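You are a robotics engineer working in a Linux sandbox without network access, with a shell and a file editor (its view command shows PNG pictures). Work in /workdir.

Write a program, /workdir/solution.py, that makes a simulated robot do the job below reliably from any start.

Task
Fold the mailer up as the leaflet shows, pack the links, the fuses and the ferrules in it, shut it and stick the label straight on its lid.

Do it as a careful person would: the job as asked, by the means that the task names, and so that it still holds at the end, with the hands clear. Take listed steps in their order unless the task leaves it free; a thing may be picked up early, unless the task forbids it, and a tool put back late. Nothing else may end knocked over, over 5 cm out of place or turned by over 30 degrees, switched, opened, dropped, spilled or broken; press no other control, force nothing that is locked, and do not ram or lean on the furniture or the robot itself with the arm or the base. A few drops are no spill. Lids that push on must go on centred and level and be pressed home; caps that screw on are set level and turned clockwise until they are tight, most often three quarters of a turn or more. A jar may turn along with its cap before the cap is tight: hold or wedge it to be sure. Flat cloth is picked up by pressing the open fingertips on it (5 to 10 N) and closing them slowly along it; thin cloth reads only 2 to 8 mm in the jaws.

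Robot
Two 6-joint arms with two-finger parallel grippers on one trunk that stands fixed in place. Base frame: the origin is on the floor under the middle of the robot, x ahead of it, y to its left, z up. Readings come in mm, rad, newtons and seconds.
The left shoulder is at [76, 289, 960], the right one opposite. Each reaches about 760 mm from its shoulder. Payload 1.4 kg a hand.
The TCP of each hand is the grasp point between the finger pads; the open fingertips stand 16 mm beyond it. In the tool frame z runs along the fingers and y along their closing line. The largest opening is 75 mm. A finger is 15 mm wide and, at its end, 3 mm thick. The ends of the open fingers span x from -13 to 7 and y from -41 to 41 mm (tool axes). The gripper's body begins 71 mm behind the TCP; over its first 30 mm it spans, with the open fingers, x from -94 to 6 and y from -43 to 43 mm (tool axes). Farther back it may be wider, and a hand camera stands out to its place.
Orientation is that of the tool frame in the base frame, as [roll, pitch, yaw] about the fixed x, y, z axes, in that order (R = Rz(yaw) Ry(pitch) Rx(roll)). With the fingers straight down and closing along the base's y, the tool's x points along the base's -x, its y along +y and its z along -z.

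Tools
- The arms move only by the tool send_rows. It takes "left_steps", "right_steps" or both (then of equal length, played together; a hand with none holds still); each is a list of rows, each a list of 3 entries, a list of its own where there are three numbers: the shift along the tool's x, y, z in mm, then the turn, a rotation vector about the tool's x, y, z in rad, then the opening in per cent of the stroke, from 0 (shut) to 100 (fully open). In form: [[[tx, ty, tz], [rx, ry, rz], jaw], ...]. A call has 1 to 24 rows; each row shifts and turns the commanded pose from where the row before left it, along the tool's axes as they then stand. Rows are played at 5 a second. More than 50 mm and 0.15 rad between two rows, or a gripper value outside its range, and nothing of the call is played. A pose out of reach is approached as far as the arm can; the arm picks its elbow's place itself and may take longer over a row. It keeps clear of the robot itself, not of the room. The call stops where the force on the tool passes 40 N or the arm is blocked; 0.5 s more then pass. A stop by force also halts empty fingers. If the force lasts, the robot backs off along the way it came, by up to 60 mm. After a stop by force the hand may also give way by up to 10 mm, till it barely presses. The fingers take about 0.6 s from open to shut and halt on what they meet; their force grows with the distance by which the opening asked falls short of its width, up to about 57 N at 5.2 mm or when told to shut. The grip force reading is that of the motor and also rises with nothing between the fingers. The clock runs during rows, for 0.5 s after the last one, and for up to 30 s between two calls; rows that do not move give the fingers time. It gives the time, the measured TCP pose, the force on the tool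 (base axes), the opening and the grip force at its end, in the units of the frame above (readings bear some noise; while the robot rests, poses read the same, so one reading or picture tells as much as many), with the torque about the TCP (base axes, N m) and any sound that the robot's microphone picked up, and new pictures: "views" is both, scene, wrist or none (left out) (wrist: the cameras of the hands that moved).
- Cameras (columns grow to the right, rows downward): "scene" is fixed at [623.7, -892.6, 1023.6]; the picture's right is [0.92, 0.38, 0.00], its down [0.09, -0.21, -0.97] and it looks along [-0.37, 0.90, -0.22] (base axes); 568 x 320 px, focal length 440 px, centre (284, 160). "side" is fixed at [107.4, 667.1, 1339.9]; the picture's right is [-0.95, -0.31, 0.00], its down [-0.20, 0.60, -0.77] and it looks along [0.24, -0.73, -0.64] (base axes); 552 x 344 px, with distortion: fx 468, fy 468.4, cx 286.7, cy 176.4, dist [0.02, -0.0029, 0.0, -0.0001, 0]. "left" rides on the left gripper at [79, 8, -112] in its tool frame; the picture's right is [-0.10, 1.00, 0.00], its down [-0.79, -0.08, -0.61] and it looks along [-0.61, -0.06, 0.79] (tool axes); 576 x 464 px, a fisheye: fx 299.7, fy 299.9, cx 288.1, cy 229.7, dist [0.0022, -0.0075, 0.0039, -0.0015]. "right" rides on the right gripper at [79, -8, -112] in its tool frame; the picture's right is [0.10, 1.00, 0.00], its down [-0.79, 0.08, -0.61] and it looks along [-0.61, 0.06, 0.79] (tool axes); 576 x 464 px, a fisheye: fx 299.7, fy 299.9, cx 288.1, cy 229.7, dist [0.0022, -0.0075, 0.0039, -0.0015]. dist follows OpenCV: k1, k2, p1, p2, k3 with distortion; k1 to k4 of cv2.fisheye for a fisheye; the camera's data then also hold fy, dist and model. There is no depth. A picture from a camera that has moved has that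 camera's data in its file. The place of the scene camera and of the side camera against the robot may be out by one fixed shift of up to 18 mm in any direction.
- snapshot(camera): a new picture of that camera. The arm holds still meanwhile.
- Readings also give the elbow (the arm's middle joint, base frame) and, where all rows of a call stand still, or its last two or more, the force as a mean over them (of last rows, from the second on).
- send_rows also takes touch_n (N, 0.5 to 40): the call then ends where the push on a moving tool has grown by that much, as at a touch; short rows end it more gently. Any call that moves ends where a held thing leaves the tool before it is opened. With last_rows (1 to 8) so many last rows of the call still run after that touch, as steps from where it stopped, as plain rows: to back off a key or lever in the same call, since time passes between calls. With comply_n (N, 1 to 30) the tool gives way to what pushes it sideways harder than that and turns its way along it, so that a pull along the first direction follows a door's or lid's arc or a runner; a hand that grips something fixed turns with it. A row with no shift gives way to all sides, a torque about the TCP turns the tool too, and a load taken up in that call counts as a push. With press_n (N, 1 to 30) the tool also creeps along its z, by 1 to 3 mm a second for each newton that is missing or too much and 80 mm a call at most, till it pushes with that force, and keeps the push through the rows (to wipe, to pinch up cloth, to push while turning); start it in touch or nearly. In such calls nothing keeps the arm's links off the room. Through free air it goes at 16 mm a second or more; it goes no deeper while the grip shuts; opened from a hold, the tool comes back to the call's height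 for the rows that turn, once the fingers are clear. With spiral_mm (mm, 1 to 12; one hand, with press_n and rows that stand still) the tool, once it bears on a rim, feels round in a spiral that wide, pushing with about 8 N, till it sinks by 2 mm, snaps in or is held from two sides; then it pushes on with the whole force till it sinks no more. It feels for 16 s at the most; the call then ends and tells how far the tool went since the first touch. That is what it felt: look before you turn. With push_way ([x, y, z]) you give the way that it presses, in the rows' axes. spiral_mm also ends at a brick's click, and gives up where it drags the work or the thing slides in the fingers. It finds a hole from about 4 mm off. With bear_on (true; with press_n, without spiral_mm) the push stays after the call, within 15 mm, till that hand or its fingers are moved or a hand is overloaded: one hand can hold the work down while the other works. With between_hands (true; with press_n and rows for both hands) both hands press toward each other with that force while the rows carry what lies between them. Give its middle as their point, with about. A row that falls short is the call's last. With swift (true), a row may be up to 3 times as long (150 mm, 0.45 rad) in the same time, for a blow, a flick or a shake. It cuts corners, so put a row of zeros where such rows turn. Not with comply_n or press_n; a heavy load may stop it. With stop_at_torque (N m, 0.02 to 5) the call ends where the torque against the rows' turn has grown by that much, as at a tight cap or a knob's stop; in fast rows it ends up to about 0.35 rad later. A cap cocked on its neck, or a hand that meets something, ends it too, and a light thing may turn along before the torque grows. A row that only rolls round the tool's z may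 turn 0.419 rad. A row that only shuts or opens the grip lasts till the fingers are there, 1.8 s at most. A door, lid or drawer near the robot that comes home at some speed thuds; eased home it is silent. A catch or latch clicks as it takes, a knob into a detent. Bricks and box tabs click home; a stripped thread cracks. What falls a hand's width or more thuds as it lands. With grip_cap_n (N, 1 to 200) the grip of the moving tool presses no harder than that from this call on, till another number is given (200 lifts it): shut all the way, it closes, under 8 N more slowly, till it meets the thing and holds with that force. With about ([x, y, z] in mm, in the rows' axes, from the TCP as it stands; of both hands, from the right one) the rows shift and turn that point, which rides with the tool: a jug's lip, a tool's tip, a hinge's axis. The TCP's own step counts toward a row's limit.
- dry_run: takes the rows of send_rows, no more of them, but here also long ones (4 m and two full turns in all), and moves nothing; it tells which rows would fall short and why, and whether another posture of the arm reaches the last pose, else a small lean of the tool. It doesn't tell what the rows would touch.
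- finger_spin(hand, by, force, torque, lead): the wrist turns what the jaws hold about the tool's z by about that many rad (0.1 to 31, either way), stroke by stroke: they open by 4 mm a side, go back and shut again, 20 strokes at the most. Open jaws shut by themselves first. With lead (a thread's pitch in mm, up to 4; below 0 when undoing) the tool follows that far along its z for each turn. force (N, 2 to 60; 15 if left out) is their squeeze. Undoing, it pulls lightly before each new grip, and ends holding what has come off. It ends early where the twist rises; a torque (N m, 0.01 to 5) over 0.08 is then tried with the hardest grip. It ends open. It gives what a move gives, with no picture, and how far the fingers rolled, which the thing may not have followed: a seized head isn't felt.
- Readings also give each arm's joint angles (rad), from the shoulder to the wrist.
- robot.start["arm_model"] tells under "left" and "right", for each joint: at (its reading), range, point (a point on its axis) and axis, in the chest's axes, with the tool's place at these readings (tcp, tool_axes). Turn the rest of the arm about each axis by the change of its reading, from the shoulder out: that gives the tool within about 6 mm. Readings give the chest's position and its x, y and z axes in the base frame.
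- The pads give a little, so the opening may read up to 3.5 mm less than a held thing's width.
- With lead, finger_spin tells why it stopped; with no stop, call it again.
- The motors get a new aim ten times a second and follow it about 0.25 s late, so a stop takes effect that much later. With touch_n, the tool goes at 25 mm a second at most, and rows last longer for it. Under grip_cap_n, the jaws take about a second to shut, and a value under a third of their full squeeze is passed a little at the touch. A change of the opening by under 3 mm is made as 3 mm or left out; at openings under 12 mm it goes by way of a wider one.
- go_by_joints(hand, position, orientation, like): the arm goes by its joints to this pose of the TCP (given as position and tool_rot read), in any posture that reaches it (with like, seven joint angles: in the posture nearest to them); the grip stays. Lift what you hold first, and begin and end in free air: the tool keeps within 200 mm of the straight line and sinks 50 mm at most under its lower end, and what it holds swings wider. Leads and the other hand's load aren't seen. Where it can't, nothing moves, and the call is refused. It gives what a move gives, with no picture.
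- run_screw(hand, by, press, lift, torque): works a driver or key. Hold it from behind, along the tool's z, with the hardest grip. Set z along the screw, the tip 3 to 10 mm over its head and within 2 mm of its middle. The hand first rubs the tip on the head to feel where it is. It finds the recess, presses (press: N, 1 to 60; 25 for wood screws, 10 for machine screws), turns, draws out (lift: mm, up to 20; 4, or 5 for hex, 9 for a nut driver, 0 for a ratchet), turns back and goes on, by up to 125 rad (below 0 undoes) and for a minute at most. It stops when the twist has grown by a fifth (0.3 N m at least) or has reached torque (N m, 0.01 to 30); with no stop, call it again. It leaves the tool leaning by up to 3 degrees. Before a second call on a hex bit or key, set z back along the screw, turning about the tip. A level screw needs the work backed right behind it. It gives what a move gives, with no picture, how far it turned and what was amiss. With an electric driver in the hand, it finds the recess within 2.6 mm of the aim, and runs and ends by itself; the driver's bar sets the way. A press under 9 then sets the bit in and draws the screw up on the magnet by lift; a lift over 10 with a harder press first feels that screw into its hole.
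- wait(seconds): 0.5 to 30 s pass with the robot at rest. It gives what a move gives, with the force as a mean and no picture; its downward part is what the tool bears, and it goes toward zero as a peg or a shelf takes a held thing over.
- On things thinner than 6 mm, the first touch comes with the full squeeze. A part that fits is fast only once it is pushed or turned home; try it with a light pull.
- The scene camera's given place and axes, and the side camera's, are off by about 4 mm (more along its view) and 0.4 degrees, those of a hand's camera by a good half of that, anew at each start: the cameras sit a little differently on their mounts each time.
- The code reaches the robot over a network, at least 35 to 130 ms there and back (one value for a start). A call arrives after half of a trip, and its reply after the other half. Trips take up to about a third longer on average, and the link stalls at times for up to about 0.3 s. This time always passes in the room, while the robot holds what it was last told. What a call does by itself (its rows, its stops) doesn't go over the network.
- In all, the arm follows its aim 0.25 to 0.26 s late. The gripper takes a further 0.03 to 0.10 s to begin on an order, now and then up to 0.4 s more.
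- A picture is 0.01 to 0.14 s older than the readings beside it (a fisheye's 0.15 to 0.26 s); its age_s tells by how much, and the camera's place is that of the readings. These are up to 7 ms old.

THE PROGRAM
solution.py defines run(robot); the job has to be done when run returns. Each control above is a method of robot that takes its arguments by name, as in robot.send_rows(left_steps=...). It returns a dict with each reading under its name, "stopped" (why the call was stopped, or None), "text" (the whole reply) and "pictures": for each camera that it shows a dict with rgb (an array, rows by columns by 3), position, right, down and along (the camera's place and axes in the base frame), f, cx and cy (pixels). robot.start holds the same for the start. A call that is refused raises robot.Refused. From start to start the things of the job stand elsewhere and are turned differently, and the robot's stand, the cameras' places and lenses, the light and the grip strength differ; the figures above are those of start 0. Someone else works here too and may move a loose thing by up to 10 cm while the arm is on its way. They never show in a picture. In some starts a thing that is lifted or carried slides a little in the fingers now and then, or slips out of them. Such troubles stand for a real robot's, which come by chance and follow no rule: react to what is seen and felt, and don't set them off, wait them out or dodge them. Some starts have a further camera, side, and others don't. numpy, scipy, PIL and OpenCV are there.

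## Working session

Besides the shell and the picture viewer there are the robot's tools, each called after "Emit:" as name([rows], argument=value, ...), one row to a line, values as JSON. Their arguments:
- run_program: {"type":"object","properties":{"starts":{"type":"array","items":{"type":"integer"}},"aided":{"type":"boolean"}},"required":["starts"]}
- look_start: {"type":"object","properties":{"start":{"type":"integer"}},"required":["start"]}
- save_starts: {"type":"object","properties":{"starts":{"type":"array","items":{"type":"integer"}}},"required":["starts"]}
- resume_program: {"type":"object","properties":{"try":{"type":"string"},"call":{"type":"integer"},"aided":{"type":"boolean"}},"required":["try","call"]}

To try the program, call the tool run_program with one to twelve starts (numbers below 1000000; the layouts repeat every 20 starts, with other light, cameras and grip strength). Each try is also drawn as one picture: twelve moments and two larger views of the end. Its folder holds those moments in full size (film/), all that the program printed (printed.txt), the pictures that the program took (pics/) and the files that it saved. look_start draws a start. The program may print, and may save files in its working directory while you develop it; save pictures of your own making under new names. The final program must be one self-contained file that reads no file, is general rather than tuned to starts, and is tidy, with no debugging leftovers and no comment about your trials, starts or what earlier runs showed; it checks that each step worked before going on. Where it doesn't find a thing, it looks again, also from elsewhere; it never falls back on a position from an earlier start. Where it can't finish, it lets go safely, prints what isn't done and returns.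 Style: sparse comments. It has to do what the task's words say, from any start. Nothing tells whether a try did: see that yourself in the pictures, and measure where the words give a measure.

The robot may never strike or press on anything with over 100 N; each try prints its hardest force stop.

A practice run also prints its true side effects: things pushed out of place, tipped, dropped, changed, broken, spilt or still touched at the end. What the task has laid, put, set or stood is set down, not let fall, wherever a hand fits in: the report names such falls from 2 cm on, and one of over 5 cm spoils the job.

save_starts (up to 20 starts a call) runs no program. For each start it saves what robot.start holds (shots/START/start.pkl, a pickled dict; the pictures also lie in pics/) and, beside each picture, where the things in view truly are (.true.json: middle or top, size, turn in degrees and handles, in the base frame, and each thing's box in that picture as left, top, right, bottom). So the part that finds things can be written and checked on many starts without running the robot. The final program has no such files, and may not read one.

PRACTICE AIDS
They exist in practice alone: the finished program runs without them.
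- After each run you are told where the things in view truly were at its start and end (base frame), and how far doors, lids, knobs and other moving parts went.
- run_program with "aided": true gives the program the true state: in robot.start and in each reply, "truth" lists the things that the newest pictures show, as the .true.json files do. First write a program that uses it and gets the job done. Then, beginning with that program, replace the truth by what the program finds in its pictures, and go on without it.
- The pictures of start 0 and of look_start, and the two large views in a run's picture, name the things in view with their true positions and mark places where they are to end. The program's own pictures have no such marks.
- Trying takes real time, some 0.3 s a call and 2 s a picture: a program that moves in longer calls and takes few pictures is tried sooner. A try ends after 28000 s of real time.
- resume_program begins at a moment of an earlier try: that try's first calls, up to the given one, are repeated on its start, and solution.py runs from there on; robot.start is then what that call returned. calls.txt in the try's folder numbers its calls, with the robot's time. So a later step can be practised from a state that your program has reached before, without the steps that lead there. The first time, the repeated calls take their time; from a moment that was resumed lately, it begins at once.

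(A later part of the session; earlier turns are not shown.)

```bash
cd /workdir && wc -l src/*.py
```

```text
  146 src/a_math.py
  183 src/b_motion.py
  125 src/c_card.py
  493 src/d_sight.py
  387 src/e_fold.py
  245 src/f_pack.py
  291 src/g_run.py
 1870 total
```

```bash
cd /workdir && cat src/f_pack.py src/g_run.py
```

```text
# ----------------------------------------------------------------- packing

WING_ROOM = 200


def over_box(hand, jaw=60, step=25):
    return hand.way((2, 0, 92), 33, 0, 180, jaw, step=step)


def round_wing(hand, jaw=60):
    return [hand.way((-15, v, 98), 33, 0, 180, jaw) for v in (120, 225)]


def pack(hand, name, floor):
    """Takes a carton by its long sides and sets it down in the box at the given height."""
    job = hand.job

    def held(up=0, jaw=0, step=25):
        return hand.way((8, 0, floor + 3.5 + up), 33, 0, 180, jaw, step=step)
    grip = inv(job.box @ pose((1, 0, floor + CARTON[2] / 2))) @ held().T

    def around(carton):
        ways = [Way(screw(carton[:3, 3], (0, -1, 0), tilt) @ carton @ flat(0, 0, 0, turn) @ grip, 66)
                for tilt in (0, 0.08, 0.16, 0.24) for turn in (0, math.pi)]
        way = max(ways, key=lambda way: min(hand.arm.joints(way.moved(UP * 85))[1], 0.08))
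        if hand.place(way)[1] < WING_ROOM - 25:
            raise Trouble(f'the {name} lie too near the box')
        return way

    def beside(way):
        u, v, _ = hand.place(way)
        return hand.way((min(u, 150), max(v, 225), 98), 33, 0, 180, way.jaw)
    hand.reach(*round_wing(hand), beside(around(job.things[name])))
    pick = around(job.fetch(name, hand, lambda carton: [around(carton).moved(UP * up, 25) for up in (80, 24)]))
    hand.move(pick.but(step=6), pick.but(jaw=52))
    hand.set_jaws(0, 8, grip_cap_n=7.5)
    if not 40 < hand.arm.width < 50:
        raise Trouble(f'the {name} are not between the fingers')
    above = hand.aim.moved(UP * 85, 12)
    hand.reach(above, beside(above), *round_wing(hand, 0)[::-1], over_box(hand, 0), carrying=True)
    job.look(strict=False)
    hand.reach(over_box(hand, 0), held(14, step=10), carrying=True)
    hand.move(held(1, step=4), carrying=True)
    hand.set_jaws(60, 4)
    hand.reach(over_box(hand, step=12))


def lies_inside(hand, name):
    """Looks into the box for a carton's colour."""
    hand.approach(over_box(hand))
    view = hand.job.seen[hand.name]
    inside = apply(hand.job.box, grid((-44, 45, 2), (-66, 67, 2), 25))
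    return np.sum(tone_at(view, colour_tone(view, name), inside) > 0.6) * 4 > 0.2 * CARTON[0] * PRINTED


# ---------------------------------------------------------------- shutting

LID_HINGE = np.array([51.5, 0, 70.9])
WING = ((0, 30, 60, 90, 120, 158), (52, 55, 58, 62, 65, 68), (-1, 4, 14, 27, 42, 52), (180,) * 6)


def on_lid(lid, r, n=HALF_CARD):
    return LID_HINGE + r * forth(lid) - n * forth(lid + 90)


def on_tuck(lid, tuck, r, n=HALF_CARD):
    return on_lid(lid, 100, 0) + r * forth(lid + tuck) - n * forth(lid + tuck + 90)


def grip_lid(hand):
    def at(jaw, **changes):
        return hand.way(on_lid(hand.job.angles['lid'], 42, 0) + (0, 60, 0), 0, 70, 90, jaw, **changes)
    hand.approach(hand.way((10, 200, 180), 5, 55, 100, 44), at(44).drawn_back(95))
    hand.move(at(44, step=12), at(0), at(0), at(0), grip_cap_n=200)
    if hand.arm.width > 6:
        raise Trouble('the lid is not between the fingers')
    hand.move(at(0, force=(-1.5, 0, -5)))


def free_lid(hand):
    way = hand.aim.but(load=NO_LOAD)
    hand.move(way, way.but(jaw=40), way.but(jaw=44))
    hand.reach(hand.aim.drawn_back(95), hand.way((-10, 200, 170), 5, 50, 100))


def fold_tuck(hand, top=108):
    """The hand on the lid pushes back as hard as this one pushes on the flap."""
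    job, holder = hand.job, hand.other
    held = holder.aim

    def at(k, n=5, push=0):
        p = on_tuck(0, k, np.interp(k, (0, 50), (55, 50)), n) + (0, 12, 0)
        return hand.way(p, np.interp(k, (20, 146), (-5, 22)), 42, 90, force=forth(k + 90) * push, step=10)
    start = job.angles['tuck flap']
    first = at(start, 18)
    hand.reach(hand.way((0, 170, 250), 0, 40, 100), hand.shifted(first, (0, 50, 40)))
    hand.move(first.but(step=12), at(start, 5, 2))
    arc = [at(k, 4, 4.5) for k in np.linspace(start, top, 20)]
    job.move({hand.name: arc, holder.name: [held.pushing(-way.load[:3] * (1, 1, 0)) for way in arc]})
    job.move({hand.name: [at(top), at(80), at(45)], holder.name: [held]})
    hand.reach(hand.shifted(at(45), (0, 60, 25)))
    job.look({'tuck flap': 57})
    job.need('tuck flap', 40, 80)


def fold_wing(hand):
    job, name = hand.job, hand.name + ' lid wing'

    def at(e, r=38, push=0, gap=5):
        return behind_flap(hand, (51.5, 72), 1, e, r, 108, WING, push, gap)
    for force in (3.8, 5.3, 6.8):
        start = max(job.angles[name] - 15, -5)
        first = at(start, 40, gap=20)
        if start < 45:
            hand.reach(hand.shifted(first, (0, 45, 70), 25))
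        hand.reach(hand.shifted(first, (0, 35, 25)))
        hand.move(first, *[at(e, push=np.interp(e, (90, 150), (2.4, force))) for e in np.linspace(start, 158, 9)])
        job.wait(8)
        hand.reach(at(135), at(105), at(75), hand.shifted(at(75), (0, 70, 25)))
        job.look({name: 92})
        if job.angles[name] > 86:
            break
    job.need(name, 83, 104)


def shut_lid(hand):
    """One fingertip on the tuck flap and one on the lid steer the flap in behind the front wall."""
    job = hand.job
    slack = job.angles['tuck flap']

    def between(far, near, force):
        line = far - near
        return hand.way((far + near) / 2 + (0, 10, 3), atand(line[2] / line[0]), 35, 90, norm(line), force=force, step=7)

    def flap_push(lid, tuck):
        return forth(lid + tuck + 90) * 4.5 * min(1, (tuck - slack) / 60)

    def lead(lid, tuck, jaw, n=HALF_CARD):
        near = on_tuck(lid, tuck, 42, n)
        return between(near - jaw * forth(85), near, flap_push(lid, tuck))

    def pinch(lid, tuck, r):
        return between(on_lid(lid, r), on_tuck(lid, tuck, 42), flap_push(lid, tuck) + forth(lid + 90) * np.interp(lid, (15, 50), (1.3, 3.3)))

    def press(lid, jaw, back, down):
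        return between(on_lid(lid, 68), on_lid(lid, 68) + jaw * forth(90 + back), (0, 0, -down))
    hand.approach(*[hand.shifted(lead(job.angles['lid'], slack, 60, 12), shift) for shift in ((-10, 80, 25), (0, 0, 15))])
    start = job.angles['lid']
    first = lead(start, slack, 60, 12)
    hand.move(first, lead(start + 2, 78, 60), lead(start + 6, 92, 54), pinch(15, 95, 80), pinch(24, 96, 76), pinch(33, 98, 72),
              pinch(38, 106, 69), pinch(41, 118, 67), pinch(44, 130, 66), pinch(52, 130, 66), pinch(63, 126, 66))
    hand.move(press(66, 52, 22, 4), press(76, 62, 8, 5), press(88, 62, 0, 8), press(91, 62, 0, 14))
    job.wait(20)
    hand.reach(press(88, 62, 0, 0), hand.shifted(press(88, 62, 0, 0), (0, 0, 70)))
    job.look({'lid': 91, 'tuck flap': 92})


# --------------------------------------------------------------- the label

LABEL_GRIP = 12.0
LID_TOP = 72.0


def label_way(frame, u, z, back=45, jaw=0, step=6):
    """The fingertips above or below the label's middle line; frame is where the label lies."""
    R = rot((0, math.radians(90 - back), 0)) @ axes((cosd(10), sind(10), 0), (0, 1, 0))
    return Way(frame @ pose((u - LABEL[0] / 2, 0, z), R), jaw, step=step)


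def peel_label(hand):
    """The label's end juts out over the feeder; the lower finger tilts it into line with the jaws as they close by stages."""
    job = hand.job

    def at(frame, u, z, jaw=0, step=5):
        room = [back for back in (45, 41, 37) if hand.arm.joints(label_way(frame, -30, 0, back))[1] > 0.08]
        return label_way(frame, u, z, max(room, default=33), jaw, step)
    frame = job.fetch('label', hand, lambda label: [at(label, -34, 61, 30, 25), at(label, -21, 13, 28, 15)])
    for u, z, jaw in ((-12, 0, 52), (27, 0, 52), (24, 2.5, 38), (21, 4.5, 25), (19, 6, 14)):
        hand.reach(at(frame, u, z, jaw))
    hand.move(*[at(frame, 19, 6)] * 4, grip_cap_n=200)
    hand.keeps = True
    hand.move(at(frame, 19, 18), at(frame, 21, 35), at(frame, 22, 60), at(frame, 12, 95, step=12))


def slanted(goal, a, lift=0):
    """The label tipped up round its far edge."""
    return goal @ pose(UP * lift) @ screw(np.r_[LABEL[0] / 2, 0, 0], (0, 1, 0), math.radians(a))


def label_goal(job):
    return job.box @ pose((1, -20, LID_TOP))


def watch(hand):
    ways = [hand.way((u, 88, 175), back, 31, 80) for u, back in ((95, -6), (85, 0), (72, 6), (55, 12))]
    return max(ways, key=lambda way: min(hand.arm.joints(way)[1], 0.25))


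def label_in_hand(hand):
    """The other hand looks by how much the label has turned in the fingers; None where it is not there."""
    job, watcher = hand.job, hand.other
    job.move({hand.name: [label_way(slanted(label_goal(job), 47, 25), LABEL_GRIP, 0, 92, step=14)], watcher.name: [watch(watcher)]}, free=True)
    job.look(strict=False)
    usual = hand.arm.tip() @ inv(label_way(np.eye(4), LABEL_GRIP, 0, 90).T)
    return label_near(job.seen[watcher.name], usual)


def on_label(hand, u, z=0, press=0, **changes):
    return hand.way((u, 24, LID_TOP + z), -14, 35, 90, force=(0, 0, -press), **changes)


def pin_label(hand):
    if not hand.aim.load.any():
        hand.reach(hand.shifted(on_label(hand, 27), (10, 60, 60)), on_label(hand, 27, 14))
        hand.move(on_label(hand, 27, step=4), on_label(hand, 27, press=6))


def lay_label(hand, turned):
    """The label's far end is set on the lid and held there while the fingers slide out from under the near end."""
    job = hand.job
    goal, undo = label_goal(job), flat(0, 0, 0, np.clip(turned, -0.07, 0.02) - turned)

    def at(a, lift=0, back=45, **changes):
        return label_way(slanted(goal, a, lift) @ undo, LABEL_GRIP, 0, back + a, **changes)
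    hand.reach(at(47, 14, step=12))
    hand.move(at(45, -1, step=4), at(30), at(15, back=50), at(7, back=52))
    pin_label(hand.other)
    hand.keeps, job.label_laid = False, True
    opened = at(7, back=52, jaw=12)
    hand.move(opened, hand.shifted(opened, (-25, 0, 0), 4))
    hand.reach(hand.shifted(opened, (-30, 0, 8), 10), hand.shifted(opened, (-35, 35, 32), 12), rest(hand))


def press_label(hand):
    pin_label(hand)
    for u in range(17, -35, -12):
        hand.move(hand.aim.moved(UP * 9, 10), on_label(hand, u, 9, step=10), on_label(hand, u, step=4), *[on_label(hand, u, press=7)] * 2)
    let_go(hand)


def label_on_lid(hand):
    hand.approach(watch(hand))
    return label_near(hand.job.seen[hand.name], label_goal(hand.job))


# ----------------------------------------------------------------- the job

THINGS = (*COLOURS, 'label')
IN_FRONT = 350
WORK_X = 378


class Job(Rig):
    """The robot together with what it knows of the table."""

    def __init__(self, robot):
        super().__init__(robot)
        self.hands = {name: Hand(self, name) for name in HANDS}
        self.sight = Sight(self.arms.values())
        self.sight.put(on_table(IN_FRONT, 0))
        self.things, self.seen = {}, {}
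        self.label_laid = False

    @property
    def box(self):
        return self.sight.box()

    @property
    def angles(self):
        return dict(zip(CREASES, self.sight.angles))

    def need(self, name, low, high=180):
        angle = self.angles[name]
        if not low <= angle <= high:
            raise Trouble(f'the {name} stands at {angle:.0f} degrees')
        return angle

    def views(self, hands=HANDS):
        return [View(self.arms[hand], self.robot.snapshot(camera=hand)['pictures'][hand], self.arms.values()) for hand in hands]

    def keeping_aims(self, fit, *arguments):
        """A fit changes where the hands are thought to be; they are not to move for that."""
        before = {hand: arm.tip() for hand, arm in self.arms.items()}
        result = fit(*arguments)
        for hand, arm in self.arms.items():
            arm.aim = arm.aim.but(T=arm.tip() @ inv(before[hand]) @ arm.aim.T)
        return result

    def look(self, expected=None, slid=6, strict=True, earlier=()):
        before, self.seen = self.box, dict(zip(HANDS, self.views()))
        if self.keeping_aims(self.sight.follow, [*self.seen.values(), *earlier], expected or {}, slid) < 0.05:
            raise Trouble('lost sight of the mailer')
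        if strict and not lies_at(self, before, 4 * slid):
            raise Trouble('the mailer was moved')

    def survey(self):
        """Finds the flat card, and learns the arms' errors from several views of it."""
        sight, seen, start = self.sight, [], self.sight.state([])
        stands = (((-10, 150, 215), 0, 0, 180), ((10, 125, 125), 35, 0, 180), ((50, 140, 125), 0, 42, 170), ((30, 130, 110), 0, 35, 90))
        room = {name: [hand.way(*stand) for stand in stands] for name, hand in self.hands.items()}
        for k in range(len(stands)):
            self.move({name: [ways[k]] for name, ways in room.items()}, free=True)
            seen += self.views()
            if k == 0:
                sight.shift(seen, 154, 49)
            self.keeping_aims(sight.refine, seen, np.r_[20, 20, 0.1, np.full(len(CREASES), 0.5)])
        if sight.fit(seen) < 0.08:
            self.keeping_aims(sight.restore, [], start)
            raise Trouble('found no mailer')
        sight.settle()
        for name in THINGS:
            found = [(score + unit(view.camera()[:3, 3] - place[:3, 3])[2] / 2, place)
                     for view in seen for place, score in [find_thing(view, name)] if score > CLEAR]
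            self.things[name] = max(found, key=lambda pair: pair[0])[1] if found else self.search(name)

    def spot(self, name, hand, before=None):
        """Where a thing was before, a faint sight of it will do."""
        place, score = find_thing(self.views([hand.name])[0], name, before)
        stayed = name in COLOURS and score > FAINT and before is not None and norm(gap(before, place)[:3]) < 8
        return place if stayed or score > CLEAR else None

    def search(self, name):
        """Looks for a thing from several places above its side of the table."""
        hand = self.hands[LEFT if name == 'label' else RIGHT]
        for x, y in ((370, 300), (450, 260), (400, 400), (310, 220)):
            hand.reach(Way(pose((x, y * SIDE[hand.name], 930), axes((0.1, 0, -1), (-1, 0, 0))), 0))
            place = self.spot(name, hand)
            if place is not None:
                return place
        raise Trouble(f'found no {name}')

    def fetch(self, name, hand, ways):
        """Goes to a thing by stages, and starts over where it is not seen to lie as before."""
        stage = 0
        for _ in range(8):
            before = self.things[name]
            hand.reach(ways(before)[stage])
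            place = self.spot(name, hand, before)
            if place is not None and norm(gap(before, place)[:2]) < (16, 8)[stage]:
                self.things[name] = place
                if stage:
                    return place
                stage = 1
                continue
            hand.reach(ways(before)[0])
            place = self.spot(name, hand, before) if stage else place
            self.things[name], stage = self.search(name) if place is None else place, 0
        raise Trouble(f'could not get to the {name}')

    def recover(self, creases):
        """Frees both hands and finds out, from two heights, how the mailer and the given creases stand."""
        for _ in range(3):
            try:
                for hand in self.hands.values():
                    withdraw(hand)
                self.move({name: [rest(hand, 250)] for name, hand in self.hands.items()}, free=True)
                above = self.views()
                self.move({name: [rest(hand)] for name, hand in self.hands.items()}, free=True)
                return self.look({name: self.angles[name] for name in creases}, 40, False, above)
            except Trouble as trouble:
                print('While backing away:', trouble)

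    def attempt(self, step, creases, *arguments):
        for tries_left in (3, 2, 1, 0):
            try:
                return step(self, *arguments)
            except Trouble as trouble:
                if not tries_left:
                    raise
                print('Trying again:', trouble)
                self.recover(creases)

    def room(self, frame, more=()):
        """How far the flat part of the card, and any more points, would keep from the cartons' board and the feeder."""
        lying = EDGE_AT[EDGE_AT[:, 0] < (54 if self.angles['back wall'] > 15 else 300)]
        P = np.vstack([apply(frame, lying), *more])
        blocks = [(self.things[name], (60, 40)) for name in COLOURS] + [(self.things['label'] @ pose((45, 0, 0)), (60, 60))]
        return min((abs(apply(inv(T), P)[:, :2]) - half).max(1).min() for T, half in blocks)

    def choose_spot(self, x=WORK_X, turn=0, from_label=300):
        """How far left to work, so that card and hands have room on both sides."""
        def merit(y):
            right_hand = apply(on_table(WORK_X, y), [(88, -125, 0), (85, -160, 0), (-5, -275, 0)])
            return min(self.room(on_table(x, y, turn), right_hand) - 10, self.things['label'][1, 3] - y - from_label, 0) - 0.05 * abs(y)
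        return max(range(-80, 61, 4), key=merit)

    def detour(self, goal):
        """A place to slide the card by way of, where the straight way would brush something."""
        def merit(shift):
            via = pose(shift) @ middle
            passed = [blend(end, via, s) for end in (self.box, goal) for s in (0.2, 0.4, 0.6, 0.8, 1)]
            return min(*map(self.room, passed), 10) - 0.12 * norm(shift)
        middle = blend(self.box, goal, 0.5)
        shift = max(grid((-32, 33, 16), (-32, 33, 16)), key=merit)
        return pose(shift) @ middle if shift.any() else None


def on_table(x, y, turn=0):
    return flat(x, y, TABLE + HALF_CARD, math.radians(turn))


def set_up_back(job):
    left = job.hands[LEFT]
    if job.angles['back wall'] < STANDS:
        x = np.clip(job.box[0, 3], 308, 365)
        drag(job, on_table(x, job.choose_spot(x, 8, 332), 8))
        if job.angles['back wall'] < 15 or job.angles['front wall'] < 12:
            crease_walls(left)
        raise_back_wall(left)


def set_up_front(job):
    if job.angles['front wall'] < STANDS - 2:
        drag(job, on_table(WORK_X, job.choose_spot()))
        raise_front_wall(job.hands[LEFT])


def packing_spot(job, name):
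    return on_table(385, np.clip(job.things[name][1, 3] + WING_ROOM, 0, 130))


def close_side(job, side):
    hand, y = job.hands[side], job.choose_spot()
    grip_front_wall(hand.other)
    if job.angles[side + ' wall top'] < 80:
        y = y if side == RIGHT else min(y, job.things['label'][1, 3] - 400)
        slide(hand.other, on_table(WORK_X, y, y / 16 * (y * SIDE[side] < 0)))
        fold_side(hand, side == RIGHT)
    if side == LEFT:
        slide(hand.other, packing_spot(job, next(iter(COLOURS))))
    free_front_wall(hand.other)


def bring(job, spot):
    right = job.hands[RIGHT]
    if not lies_at(job, spot, 20):
        right.reach(rest(right))
        grip_front_wall(right)
        slide(right, spot)
        free_front_wall(right)


def put_in(job, name):
    right = job.hands[RIGHT]
    if lies_inside(right, name):
        return
    if right.place(Way(job.things[name], 0))[1] < WING_ROOM - 15 or not lies_at(job, on_table(385, np.clip(job.box[1, 3], 0, 130)), 25):
        right.reach(round_wing(right)[0])
        bring(job, packing_spot(job, name))
    pack(right, name, HALF_CARD + CARTON[2] * list(COLOURS).index(name))
    if not lies_inside(right, name):
        raise Trouble(f'the {name} are not in the box')


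def lid_spot(job):
    return on_table(385, min(0, job.things['label'][1, 3] - 300))


def set_tuck(job):
    left, right = job.hands.values()
    if job.angles['tuck flap'] < 40:
        right.reach(round_wing(right)[0], rest(right))
        bring(job, lid_spot(job))
        grip_lid(left)
        fold_tuck(right)
        right.reach(rest(right))
        free_lid(left)


def set_wing(job, side):
    hand = job.hands[side]
    if job.angles[side + ' lid wing'] < 83:
        bring(job, lid_spot(job))
        grip_front_wall(hand.other)
        fold_wing(hand)
        hand.reach(rest(hand))
        free_front_wall(hand.other)


def shut(job):
    if job.angles['lid'] < 84:
        shut_lid(job.hands[RIGHT])
    job.need('lid', 84)
    job.need('tuck flap', 80)
    job.sight.assume({'lid': 91, 'tuck flap': 88}, True)


def stick_label(job):
    left, right = job.hands.values()
    right.reach(rest(right))
    if not job.label_laid:
        if not left.keeps:
            peel_label(left)
        turned = label_in_hand(left)
        if turned is None:
            left.keeps = False
            raise Trouble('the label is not in the fingers')
        lay_label(left, turned)
    press_label(right)
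    askew = label_on_lid(right)
    right.reach(rest(right))
    if askew is None:
        job.label_laid = False
        raise Trouble('the label is not on the lid')
    if abs(askew) > 0.16:
        print(f'The label lies {math.degrees(abs(askew)):.0f} degrees askew.')


STEPS = (
    ('finding the things', Job.survey, ()),
    ('raising the back wall', set_up_back, ('back wall', 'front wall', 'left back ear', 'right back ear')),
    ('raising the front wall', set_up_front, ('front wall', 'left front ear', 'right front ear')),
    ('closing the right side', close_side, ('back wall', 'right front ear', 'right back ear', 'right outer wall', 'right inner wall'), RIGHT),
    ('closing the left side', close_side, ('left front ear', 'left back ear', 'left outer wall', 'left inner wall'), LEFT),
    *((f'packing the {name}', put_in, (), name) for name in COLOURS),
    ('folding the tuck flap', set_tuck, ('tuck flap',)),
    *((f'folding the {side} wing', set_wing, (side + ' lid wing',), side) for side in (RIGHT, LEFT)),
    ('shutting the lid', shut, ('lid', 'tuck flap')),
    ('sticking the label on', stick_label, ()))


def run(robot):
    job, to_do = Job(robot), list(STEPS)
    try:
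        while to_do:
            job.attempt(*to_do[0][1:])
            to_do.pop(0)
        print('The mailer is folded, packed, shut and labelled.')
    except (Trouble, robot.Refused, ValueError) as trouble:
        print(f'Gave up: {trouble}. Not done:', ', '.join(step[0] for step in to_do))
        for hand in job.hands.values():
            hand.keeps = False
            with suppress(Trouble, robot.Refused):
                withdraw(hand)
```

```bash
cd /workdir && cat src/b_motion.py src/c_card.py
```

```text
# ------------------------------------------------------------------ motion

FRICTION = np.array([3, 12, 7, 5, 7, 5.5]) * 1e-3
BACKLASH = np.array([3.5, 1.5, 2, 2, 2, 7]) * 1e-3
JOINT_MIDDLE = np.array([0.5, 0.4, 1.7, 1.0, 1.4, 0.0])
STIFFNESS = np.array([80, 80, 80, 10, 10, 10]) * 1e3
FLEX = np.array([1, 0.8, 2, 2.5, 4.5, 4.5]) * 1e-6
TO_TIP = pose((0, 0, TIP))
TO_TCP = pose((0, 0, -TIP))
NO_LOAD = np.zeros(6)


class Trouble(Exception):
    """A step did not work."""


class Way(NamedTuple):
    """Fingertip pose, opening, force and torque to exert there, and mm per row on the way to it."""
    T: np.ndarray
    jaw: float
    load: np.ndarray = NO_LOAD
    step: float = 25

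    def but(self, **changes):
        return self._replace(**changes)

    def pushing(self, force, at=(0, 0, 0)):
        return self.but(load=self.load + np.r_[force, np.cross(self.T[:3, :3] @ at, force)])

    def moved(self, shift, step=20):
        return self.but(T=pose(shift) @ self.T, load=NO_LOAD, step=step)

    def drawn_back(self, by, step=15):
        return self.moved(-by * self.T[:3, 2], step)


def read_pose(reply, hand):
    return pose(reply[hand + '_position'], Rotation.from_euler('xyz', reply[hand + '_tool_rot']).as_matrix())


def camera_pose(picture):
    return pose(picture['position'], axes(picture['along'], picture['right']))


class Arm:
    """Turns wanted fingertip poses and loads into rows for one soft arm."""

    def __init__(self, hand, reply):
        self.hand = hand
        self.error = np.zeros(18)
        self.white = None
        self.trim = np.zeros(6)
        self.drag = np.zeros(6)
        self.read(reply)
        self.command, self.adrift = read_pose(reply, hand), True
        self.mount = inv(self.command) @ camera_pose(reply['pictures'][hand])
        self.aim = Way(self.tip(), 75.0)

    def read(self, reply):
        self.q = inverse(self.hand, read_pose(reply, self.hand))[0]
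        self.width = reply[self.hand + '_gripper_width']
        self.force = np.array(reply[self.hand + '_force'])

    def bias(self, q):
        """True less read joint angles; error holds their offsets and slopes, then the camera's misplacement."""
        return self.error[:6] + self.error[6:12] * (q - JOINT_MIDDLE)

    def slack(self):
        return BACKLASH * self.drag / FRICTION

    def torque(self, way):
        _, points, turns = chain(self.hand, self.joints(way)[0])
        return np.cross(turns, way.T[:3, 3] - points) @ way.load[:3] + turns @ way.load[3:]

    def tip(self):
        return forward(self.hand, self.q + self.bias(self.q) - self.slack()) @ TO_TIP

    def joints(self, way):
        return inverse(self.hand, way.T @ TO_TCP)

    def expand(self, ways):
        out, a = [], self.aim
        for b in ways:
            d, load = gap(a.T, b.T), b.load - a.load
            n = 1 + int(max(norm(d[:3]) / b.step, norm(d[3:]) / 0.105, abs(b.jaw - a.jaw) / 20,
                            norm(load[:3]) / 3, norm(load[3:]) / 300))
            out += [Way(blend(a.T, b.T, s), a.jaw + (b.jaw - a.jaw) * s, a.load + load * s, b.step)
                    for s in np.arange(1, n + 1) / n]
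            a = b
        return out

    def rows(self, ways):
        rows, last = [], self.joints(self.aim)[0]
        for way in ways:
            q = self.joints(way)[0]
            self.drag = np.clip(self.drag + 4 * (q - last), -FRICTION, FRICTION)
            last = q
            q = q - self.bias(q) + self.slack() + self.trim + self.drag + self.torque(way) / STIFFNESS
            E = inv(self.command) @ forward(self.hand, q)
            x = np.r_[E[:3, 3], rotvec(E[:3, :3])]
            x /= max(1, norm(x[:3]) / 49, norm(x[3:]) / 0.148)
            self.command = self.command @ twist(x)
            rows.append([x[:3].tolist(), x[3:].tolist(), float(np.clip(way.jaw / 0.75, 0, 100))])
        return rows

    def learn_sag(self):
        short = self.joints(self.aim)[0] - self.bias(self.q) + self.slack() - self.q
        self.trim = np.clip(self.trim + 0.7 * short, -0.024, 0.024)

    def restart(self):
        """After a stop the command is the measured pose, and the arm has sagged from it."""
        self.command, self.adrift = forward(self.hand, self.q + self.trim * (self.aim.load[2] > -5)), True
        self.aim = Way(self.tip(), self.aim.jaw)


class Rig:
    """Both arms and the newest readings."""

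    def __init__(self, robot):
        self.robot = robot
        self.arms = {hand: Arm(hand, robot.start) for hand in HANDS}
        self.heard = ''
        self.take(robot.start)

    def take(self, reply):
        for arm in self.arms.values():
            arm.read(reply)
        self.heard += ' '.join(re.findall(r'heard.*', reply.get('text', '')))
        return reply

    def aim(self, hand):
        return self.arms[hand].aim

    def wait(self, seconds):
        self.take(self.robot.wait(seconds=seconds))

    def move(self, paths, free=False, carrying=False, leeway=25, **options):
        """Plays each hand's ways; free tells that they end in free air, leeway by how many mm a row may fall short."""
        plan = {hand: self.arms[hand].expand(ways) for hand, ways in paths.items()}
        count, done = max(map(len, plan.values())), 0
        plan = {hand: ways + ways[-1:] * (count - len(ways)) for hand, ways in plan.items()}
        while done < count:
            rows = {hand + '_steps': self.arms[hand].rows(ways[done:done + 24]) for hand, ways in plan.items()}
            reply = self.take(self.robot.send_rows(**rows, views='none', **options))
            why = reply['stopped'] or ''.join(re.findall(r'\w+ hand out of reach.*', reply['text'])[:1])
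            row = re.search(r'row (\d+)', why)
            done = min(count, done + (int(row.group(1)) if row else 24))
            for hand, ways in plan.items():
                self.arms[hand].aim = ways[done - 1]
            if why:
                self.after_stop(why, plan, carrying, leeway)
                done -= 'held thing' in why
                free &= done < count
        if free:
            for hand in plan:
                self.anchor(hand)
                self.arms[hand].learn_sag()

    def anchor(self, hand):
        """Rows only add to the commanded pose; a move by joints makes it known again."""
        arm = self.arms[hand]
        if arm.adrift:
            angles = Rotation.from_matrix(arm.command[:3, :3]).as_euler('xyz')
            with suppress(self.robot.Refused):
                reply = self.take(self.robot.go_by_joints(hand=hand, position=arm.command[:3, 3].tolist(), orientation=angles.tolist(),
                                                          like=np.insert(arm.q, 2, 0).tolist()))
                arm.adrift = False
                if reply['stopped']:
                    self.after_stop(reply['stopped'], [hand], True, 25)

    def after_stop(self, why, moving, carrying, leeway):
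        """Work goes on after a row that fell a little short, or after springy card slipped between the jaws."""
        aims = {hand: arm.aim for hand, arm in self.arms.items()}
        for arm in self.arms.values():
            arm.restart()
        short = re.search(r'short by ([\d.]+) mm', why)
        if not (float(short.group(1)) < leeway if short else 'held thing' in why and not carrying):
            raise Trouble(why)
        for hand, aim in aims.items():
            if hand not in moving and aim.load.any():
                self.move({hand: [aim]})


# -------------------------------------------------------------- the mailer
# Its frame lies in the middle of the bottom: u toward the lid, v to the left. Lengths are mm, angles degrees.

TABLE = 720.0
HALF_CARD = 1.4


class Panel(NamedTuple):
    parent: str
    hinge: tuple
    axis: tuple
    outline: list


def rect(u0, u1, v0, v1):
    return [(u0, v0), (u1, v0), (u1, v1), (u0, v1)]


def mailer_panels():
    ear = [(54.5, 79.9), (57, 127), (104, 127), (119, 103), (120.5, 79.9)]
    wing = [(125.5, 72), (127, 85), (131, 95), (142, 111), (155, 124), (167, 134), (194, 134), (216, 72)]
    inner = [(-48.3, 161.1), (48.3, 161.1), (45.5, 230), (-45.5, 230)]
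    tuck = [(222.4, 68), (268, 66.5), (281, 61), (287, 47)]
    panels = {
        'bottom': Panel('', (0, 0), (0, 0), rect(-51.5, 51.5, -83.1, 83.1)),
        'front wall': Panel('bottom', (-51.5, 0), (0, 1), rect(-122.4, -51.5, -79.9, 79.9)),
        'back wall': Panel('bottom', (51.5, 0), (0, -1), rect(51.5, 122.4, -79.9, 79.9)),
        'lid': Panel('back wall', (122.4, 0), (0, -1), rect(122.4, 222.4, -72, 72)),
        'tuck flap': Panel('lid', (222.4, 0), (0, -1), tuck + [(u, -v) for u, v in reversed(tuck)])}
    for hand, s in SIDE.items():
        for name, parent, hinge, outline in (
                ('front ear', 'front wall', 79.9, [(-u, v) for u, v in ear]),
                ('back ear', 'back wall', 79.9, ear),
                ('lid wing', 'lid', 72, wing),
                ('outer wall', 'bottom', 83.1, rect(-52.8, 52.8, 83.1, 154.2)),
                ('wall top', hand + ' outer wall', 154.2, rect(-48.5, 48.5, 154.2, 161.1)),
                ('inner wall', hand + ' wall top', 161.1, inner)):
            panels[f'{hand} {name}'] = Panel(parent, (0, s * hinge), (s, 0), [(u, s * v) for u, v in outline])
    return panels


PANELS = mailer_panels()


def panel_frames(angles):
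    """Where each panel's flat coordinates lie in the mailer's frame."""
    frames = {'': np.eye(4)}
    for name, panel in PANELS.items():
        turn = screw(np.r_[panel.hinge, 0.0], np.r_[panel.axis, 0.0], math.radians(angles.get(name, 0)))
        frames[name] = frames[panel.parent] @ turn
    return frames


def forth(a):
    """Straight up at 0, toward the front at 90."""
    return np.array([-sind(a), 0, cosd(a)])


class Hand:
    """One arm's moves in the mailer's frame, mirrored so that v points to that arm's side."""

    def __init__(self, job, name):
        self.job, self.name = job, name
        self.arm = job.arms[name]
        self.mirror = np.array([1, SIDE[name], 1])
        self.keeps = False

    @property
    def other(self):
        return self.job.hands[OTHER[self.name]]

    @property
    def aim(self):
        return self.arm.aim

    def vector(self, p):
        return self.job.box[:3, :3] @ (self.mirror * p)

    def local(self, p=(0, 0, 0)):
        return apply(inv(self.job.box) @ self.arm.tip(), p) * self.mirror

    def place(self, way):
        return apply(inv(self.job.box), way.T[:3, 3]) * self.mirror

    def way(self, p, back=0, out=0, cam=180, jaw=0, pad=0, force=(0, 0, 0), step=25):
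        """Tips at p, the hand leaning back and outward, its camera toward cam; pad 1 or -1 puts one finger at p."""
        m = self.mirror
        R = axes(-m * (-tand(back), tand(out), 1), m * (cosd(cam), sind(cam), 0))
        across = R[:, 1] * np.sign(R[:, 1] @ (m * (-1, 1, 0)))
        return Way(self.job.box @ pose(m * p - pad * jaw / 2 * across, R), jaw, np.r_[self.vector(force), 0, 0, 0], step)

    def shifted(self, way, shift, step=20):
        return way.moved(self.vector(shift), step)

    def turned(self, way, point, axis, angle):
        box, m = self.job.box, self.mirror
        turn = screw(m * np.array(point, float), m * np.array(axis) * m[1], math.radians(angle))
        return way.but(T=box @ turn @ inv(box) @ way.T)

    def flap(self, hinge, toward, along=0, **usual):
        """Ways at angle a, radius r and height n about a crease, pushing round it and pressing toward it."""
        flat_way = np.r_[toward, 0.0]

        def at(a, r, n=0, push=0, press=0, along=along, **changes):
            radial, ahead = flat_way * cosd(a) + UP * sind(a), UP * cosd(a) - flat_way * sind(a)
            p = np.r_[hinge, 0.0] + radial * r + ahead * n + along * abs(flat_way[[1, 0, 2]])
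            return self.way(p, force=ahead * push - radial * press, **{**usual, **changes})
        return at

    def move(self, *ways, **options):
        self.job.move({self.name: list(ways)}, **options)

    def set_jaws(self, jaw, rows, **options):
        """Gives the opening as one order; by way of narrower ones the jaws would squeeze harder than they are told."""
        self.arm.aim = self.aim.but(jaw=jaw)
        self.move(*[self.aim] * rows, **options)

    def reach(self, *ways, **options):
        self.move(*ways, free=True, **options)

    def approach(self, *ways, **options):
        self.reach(*ways, **options)
        self.job.look()
```

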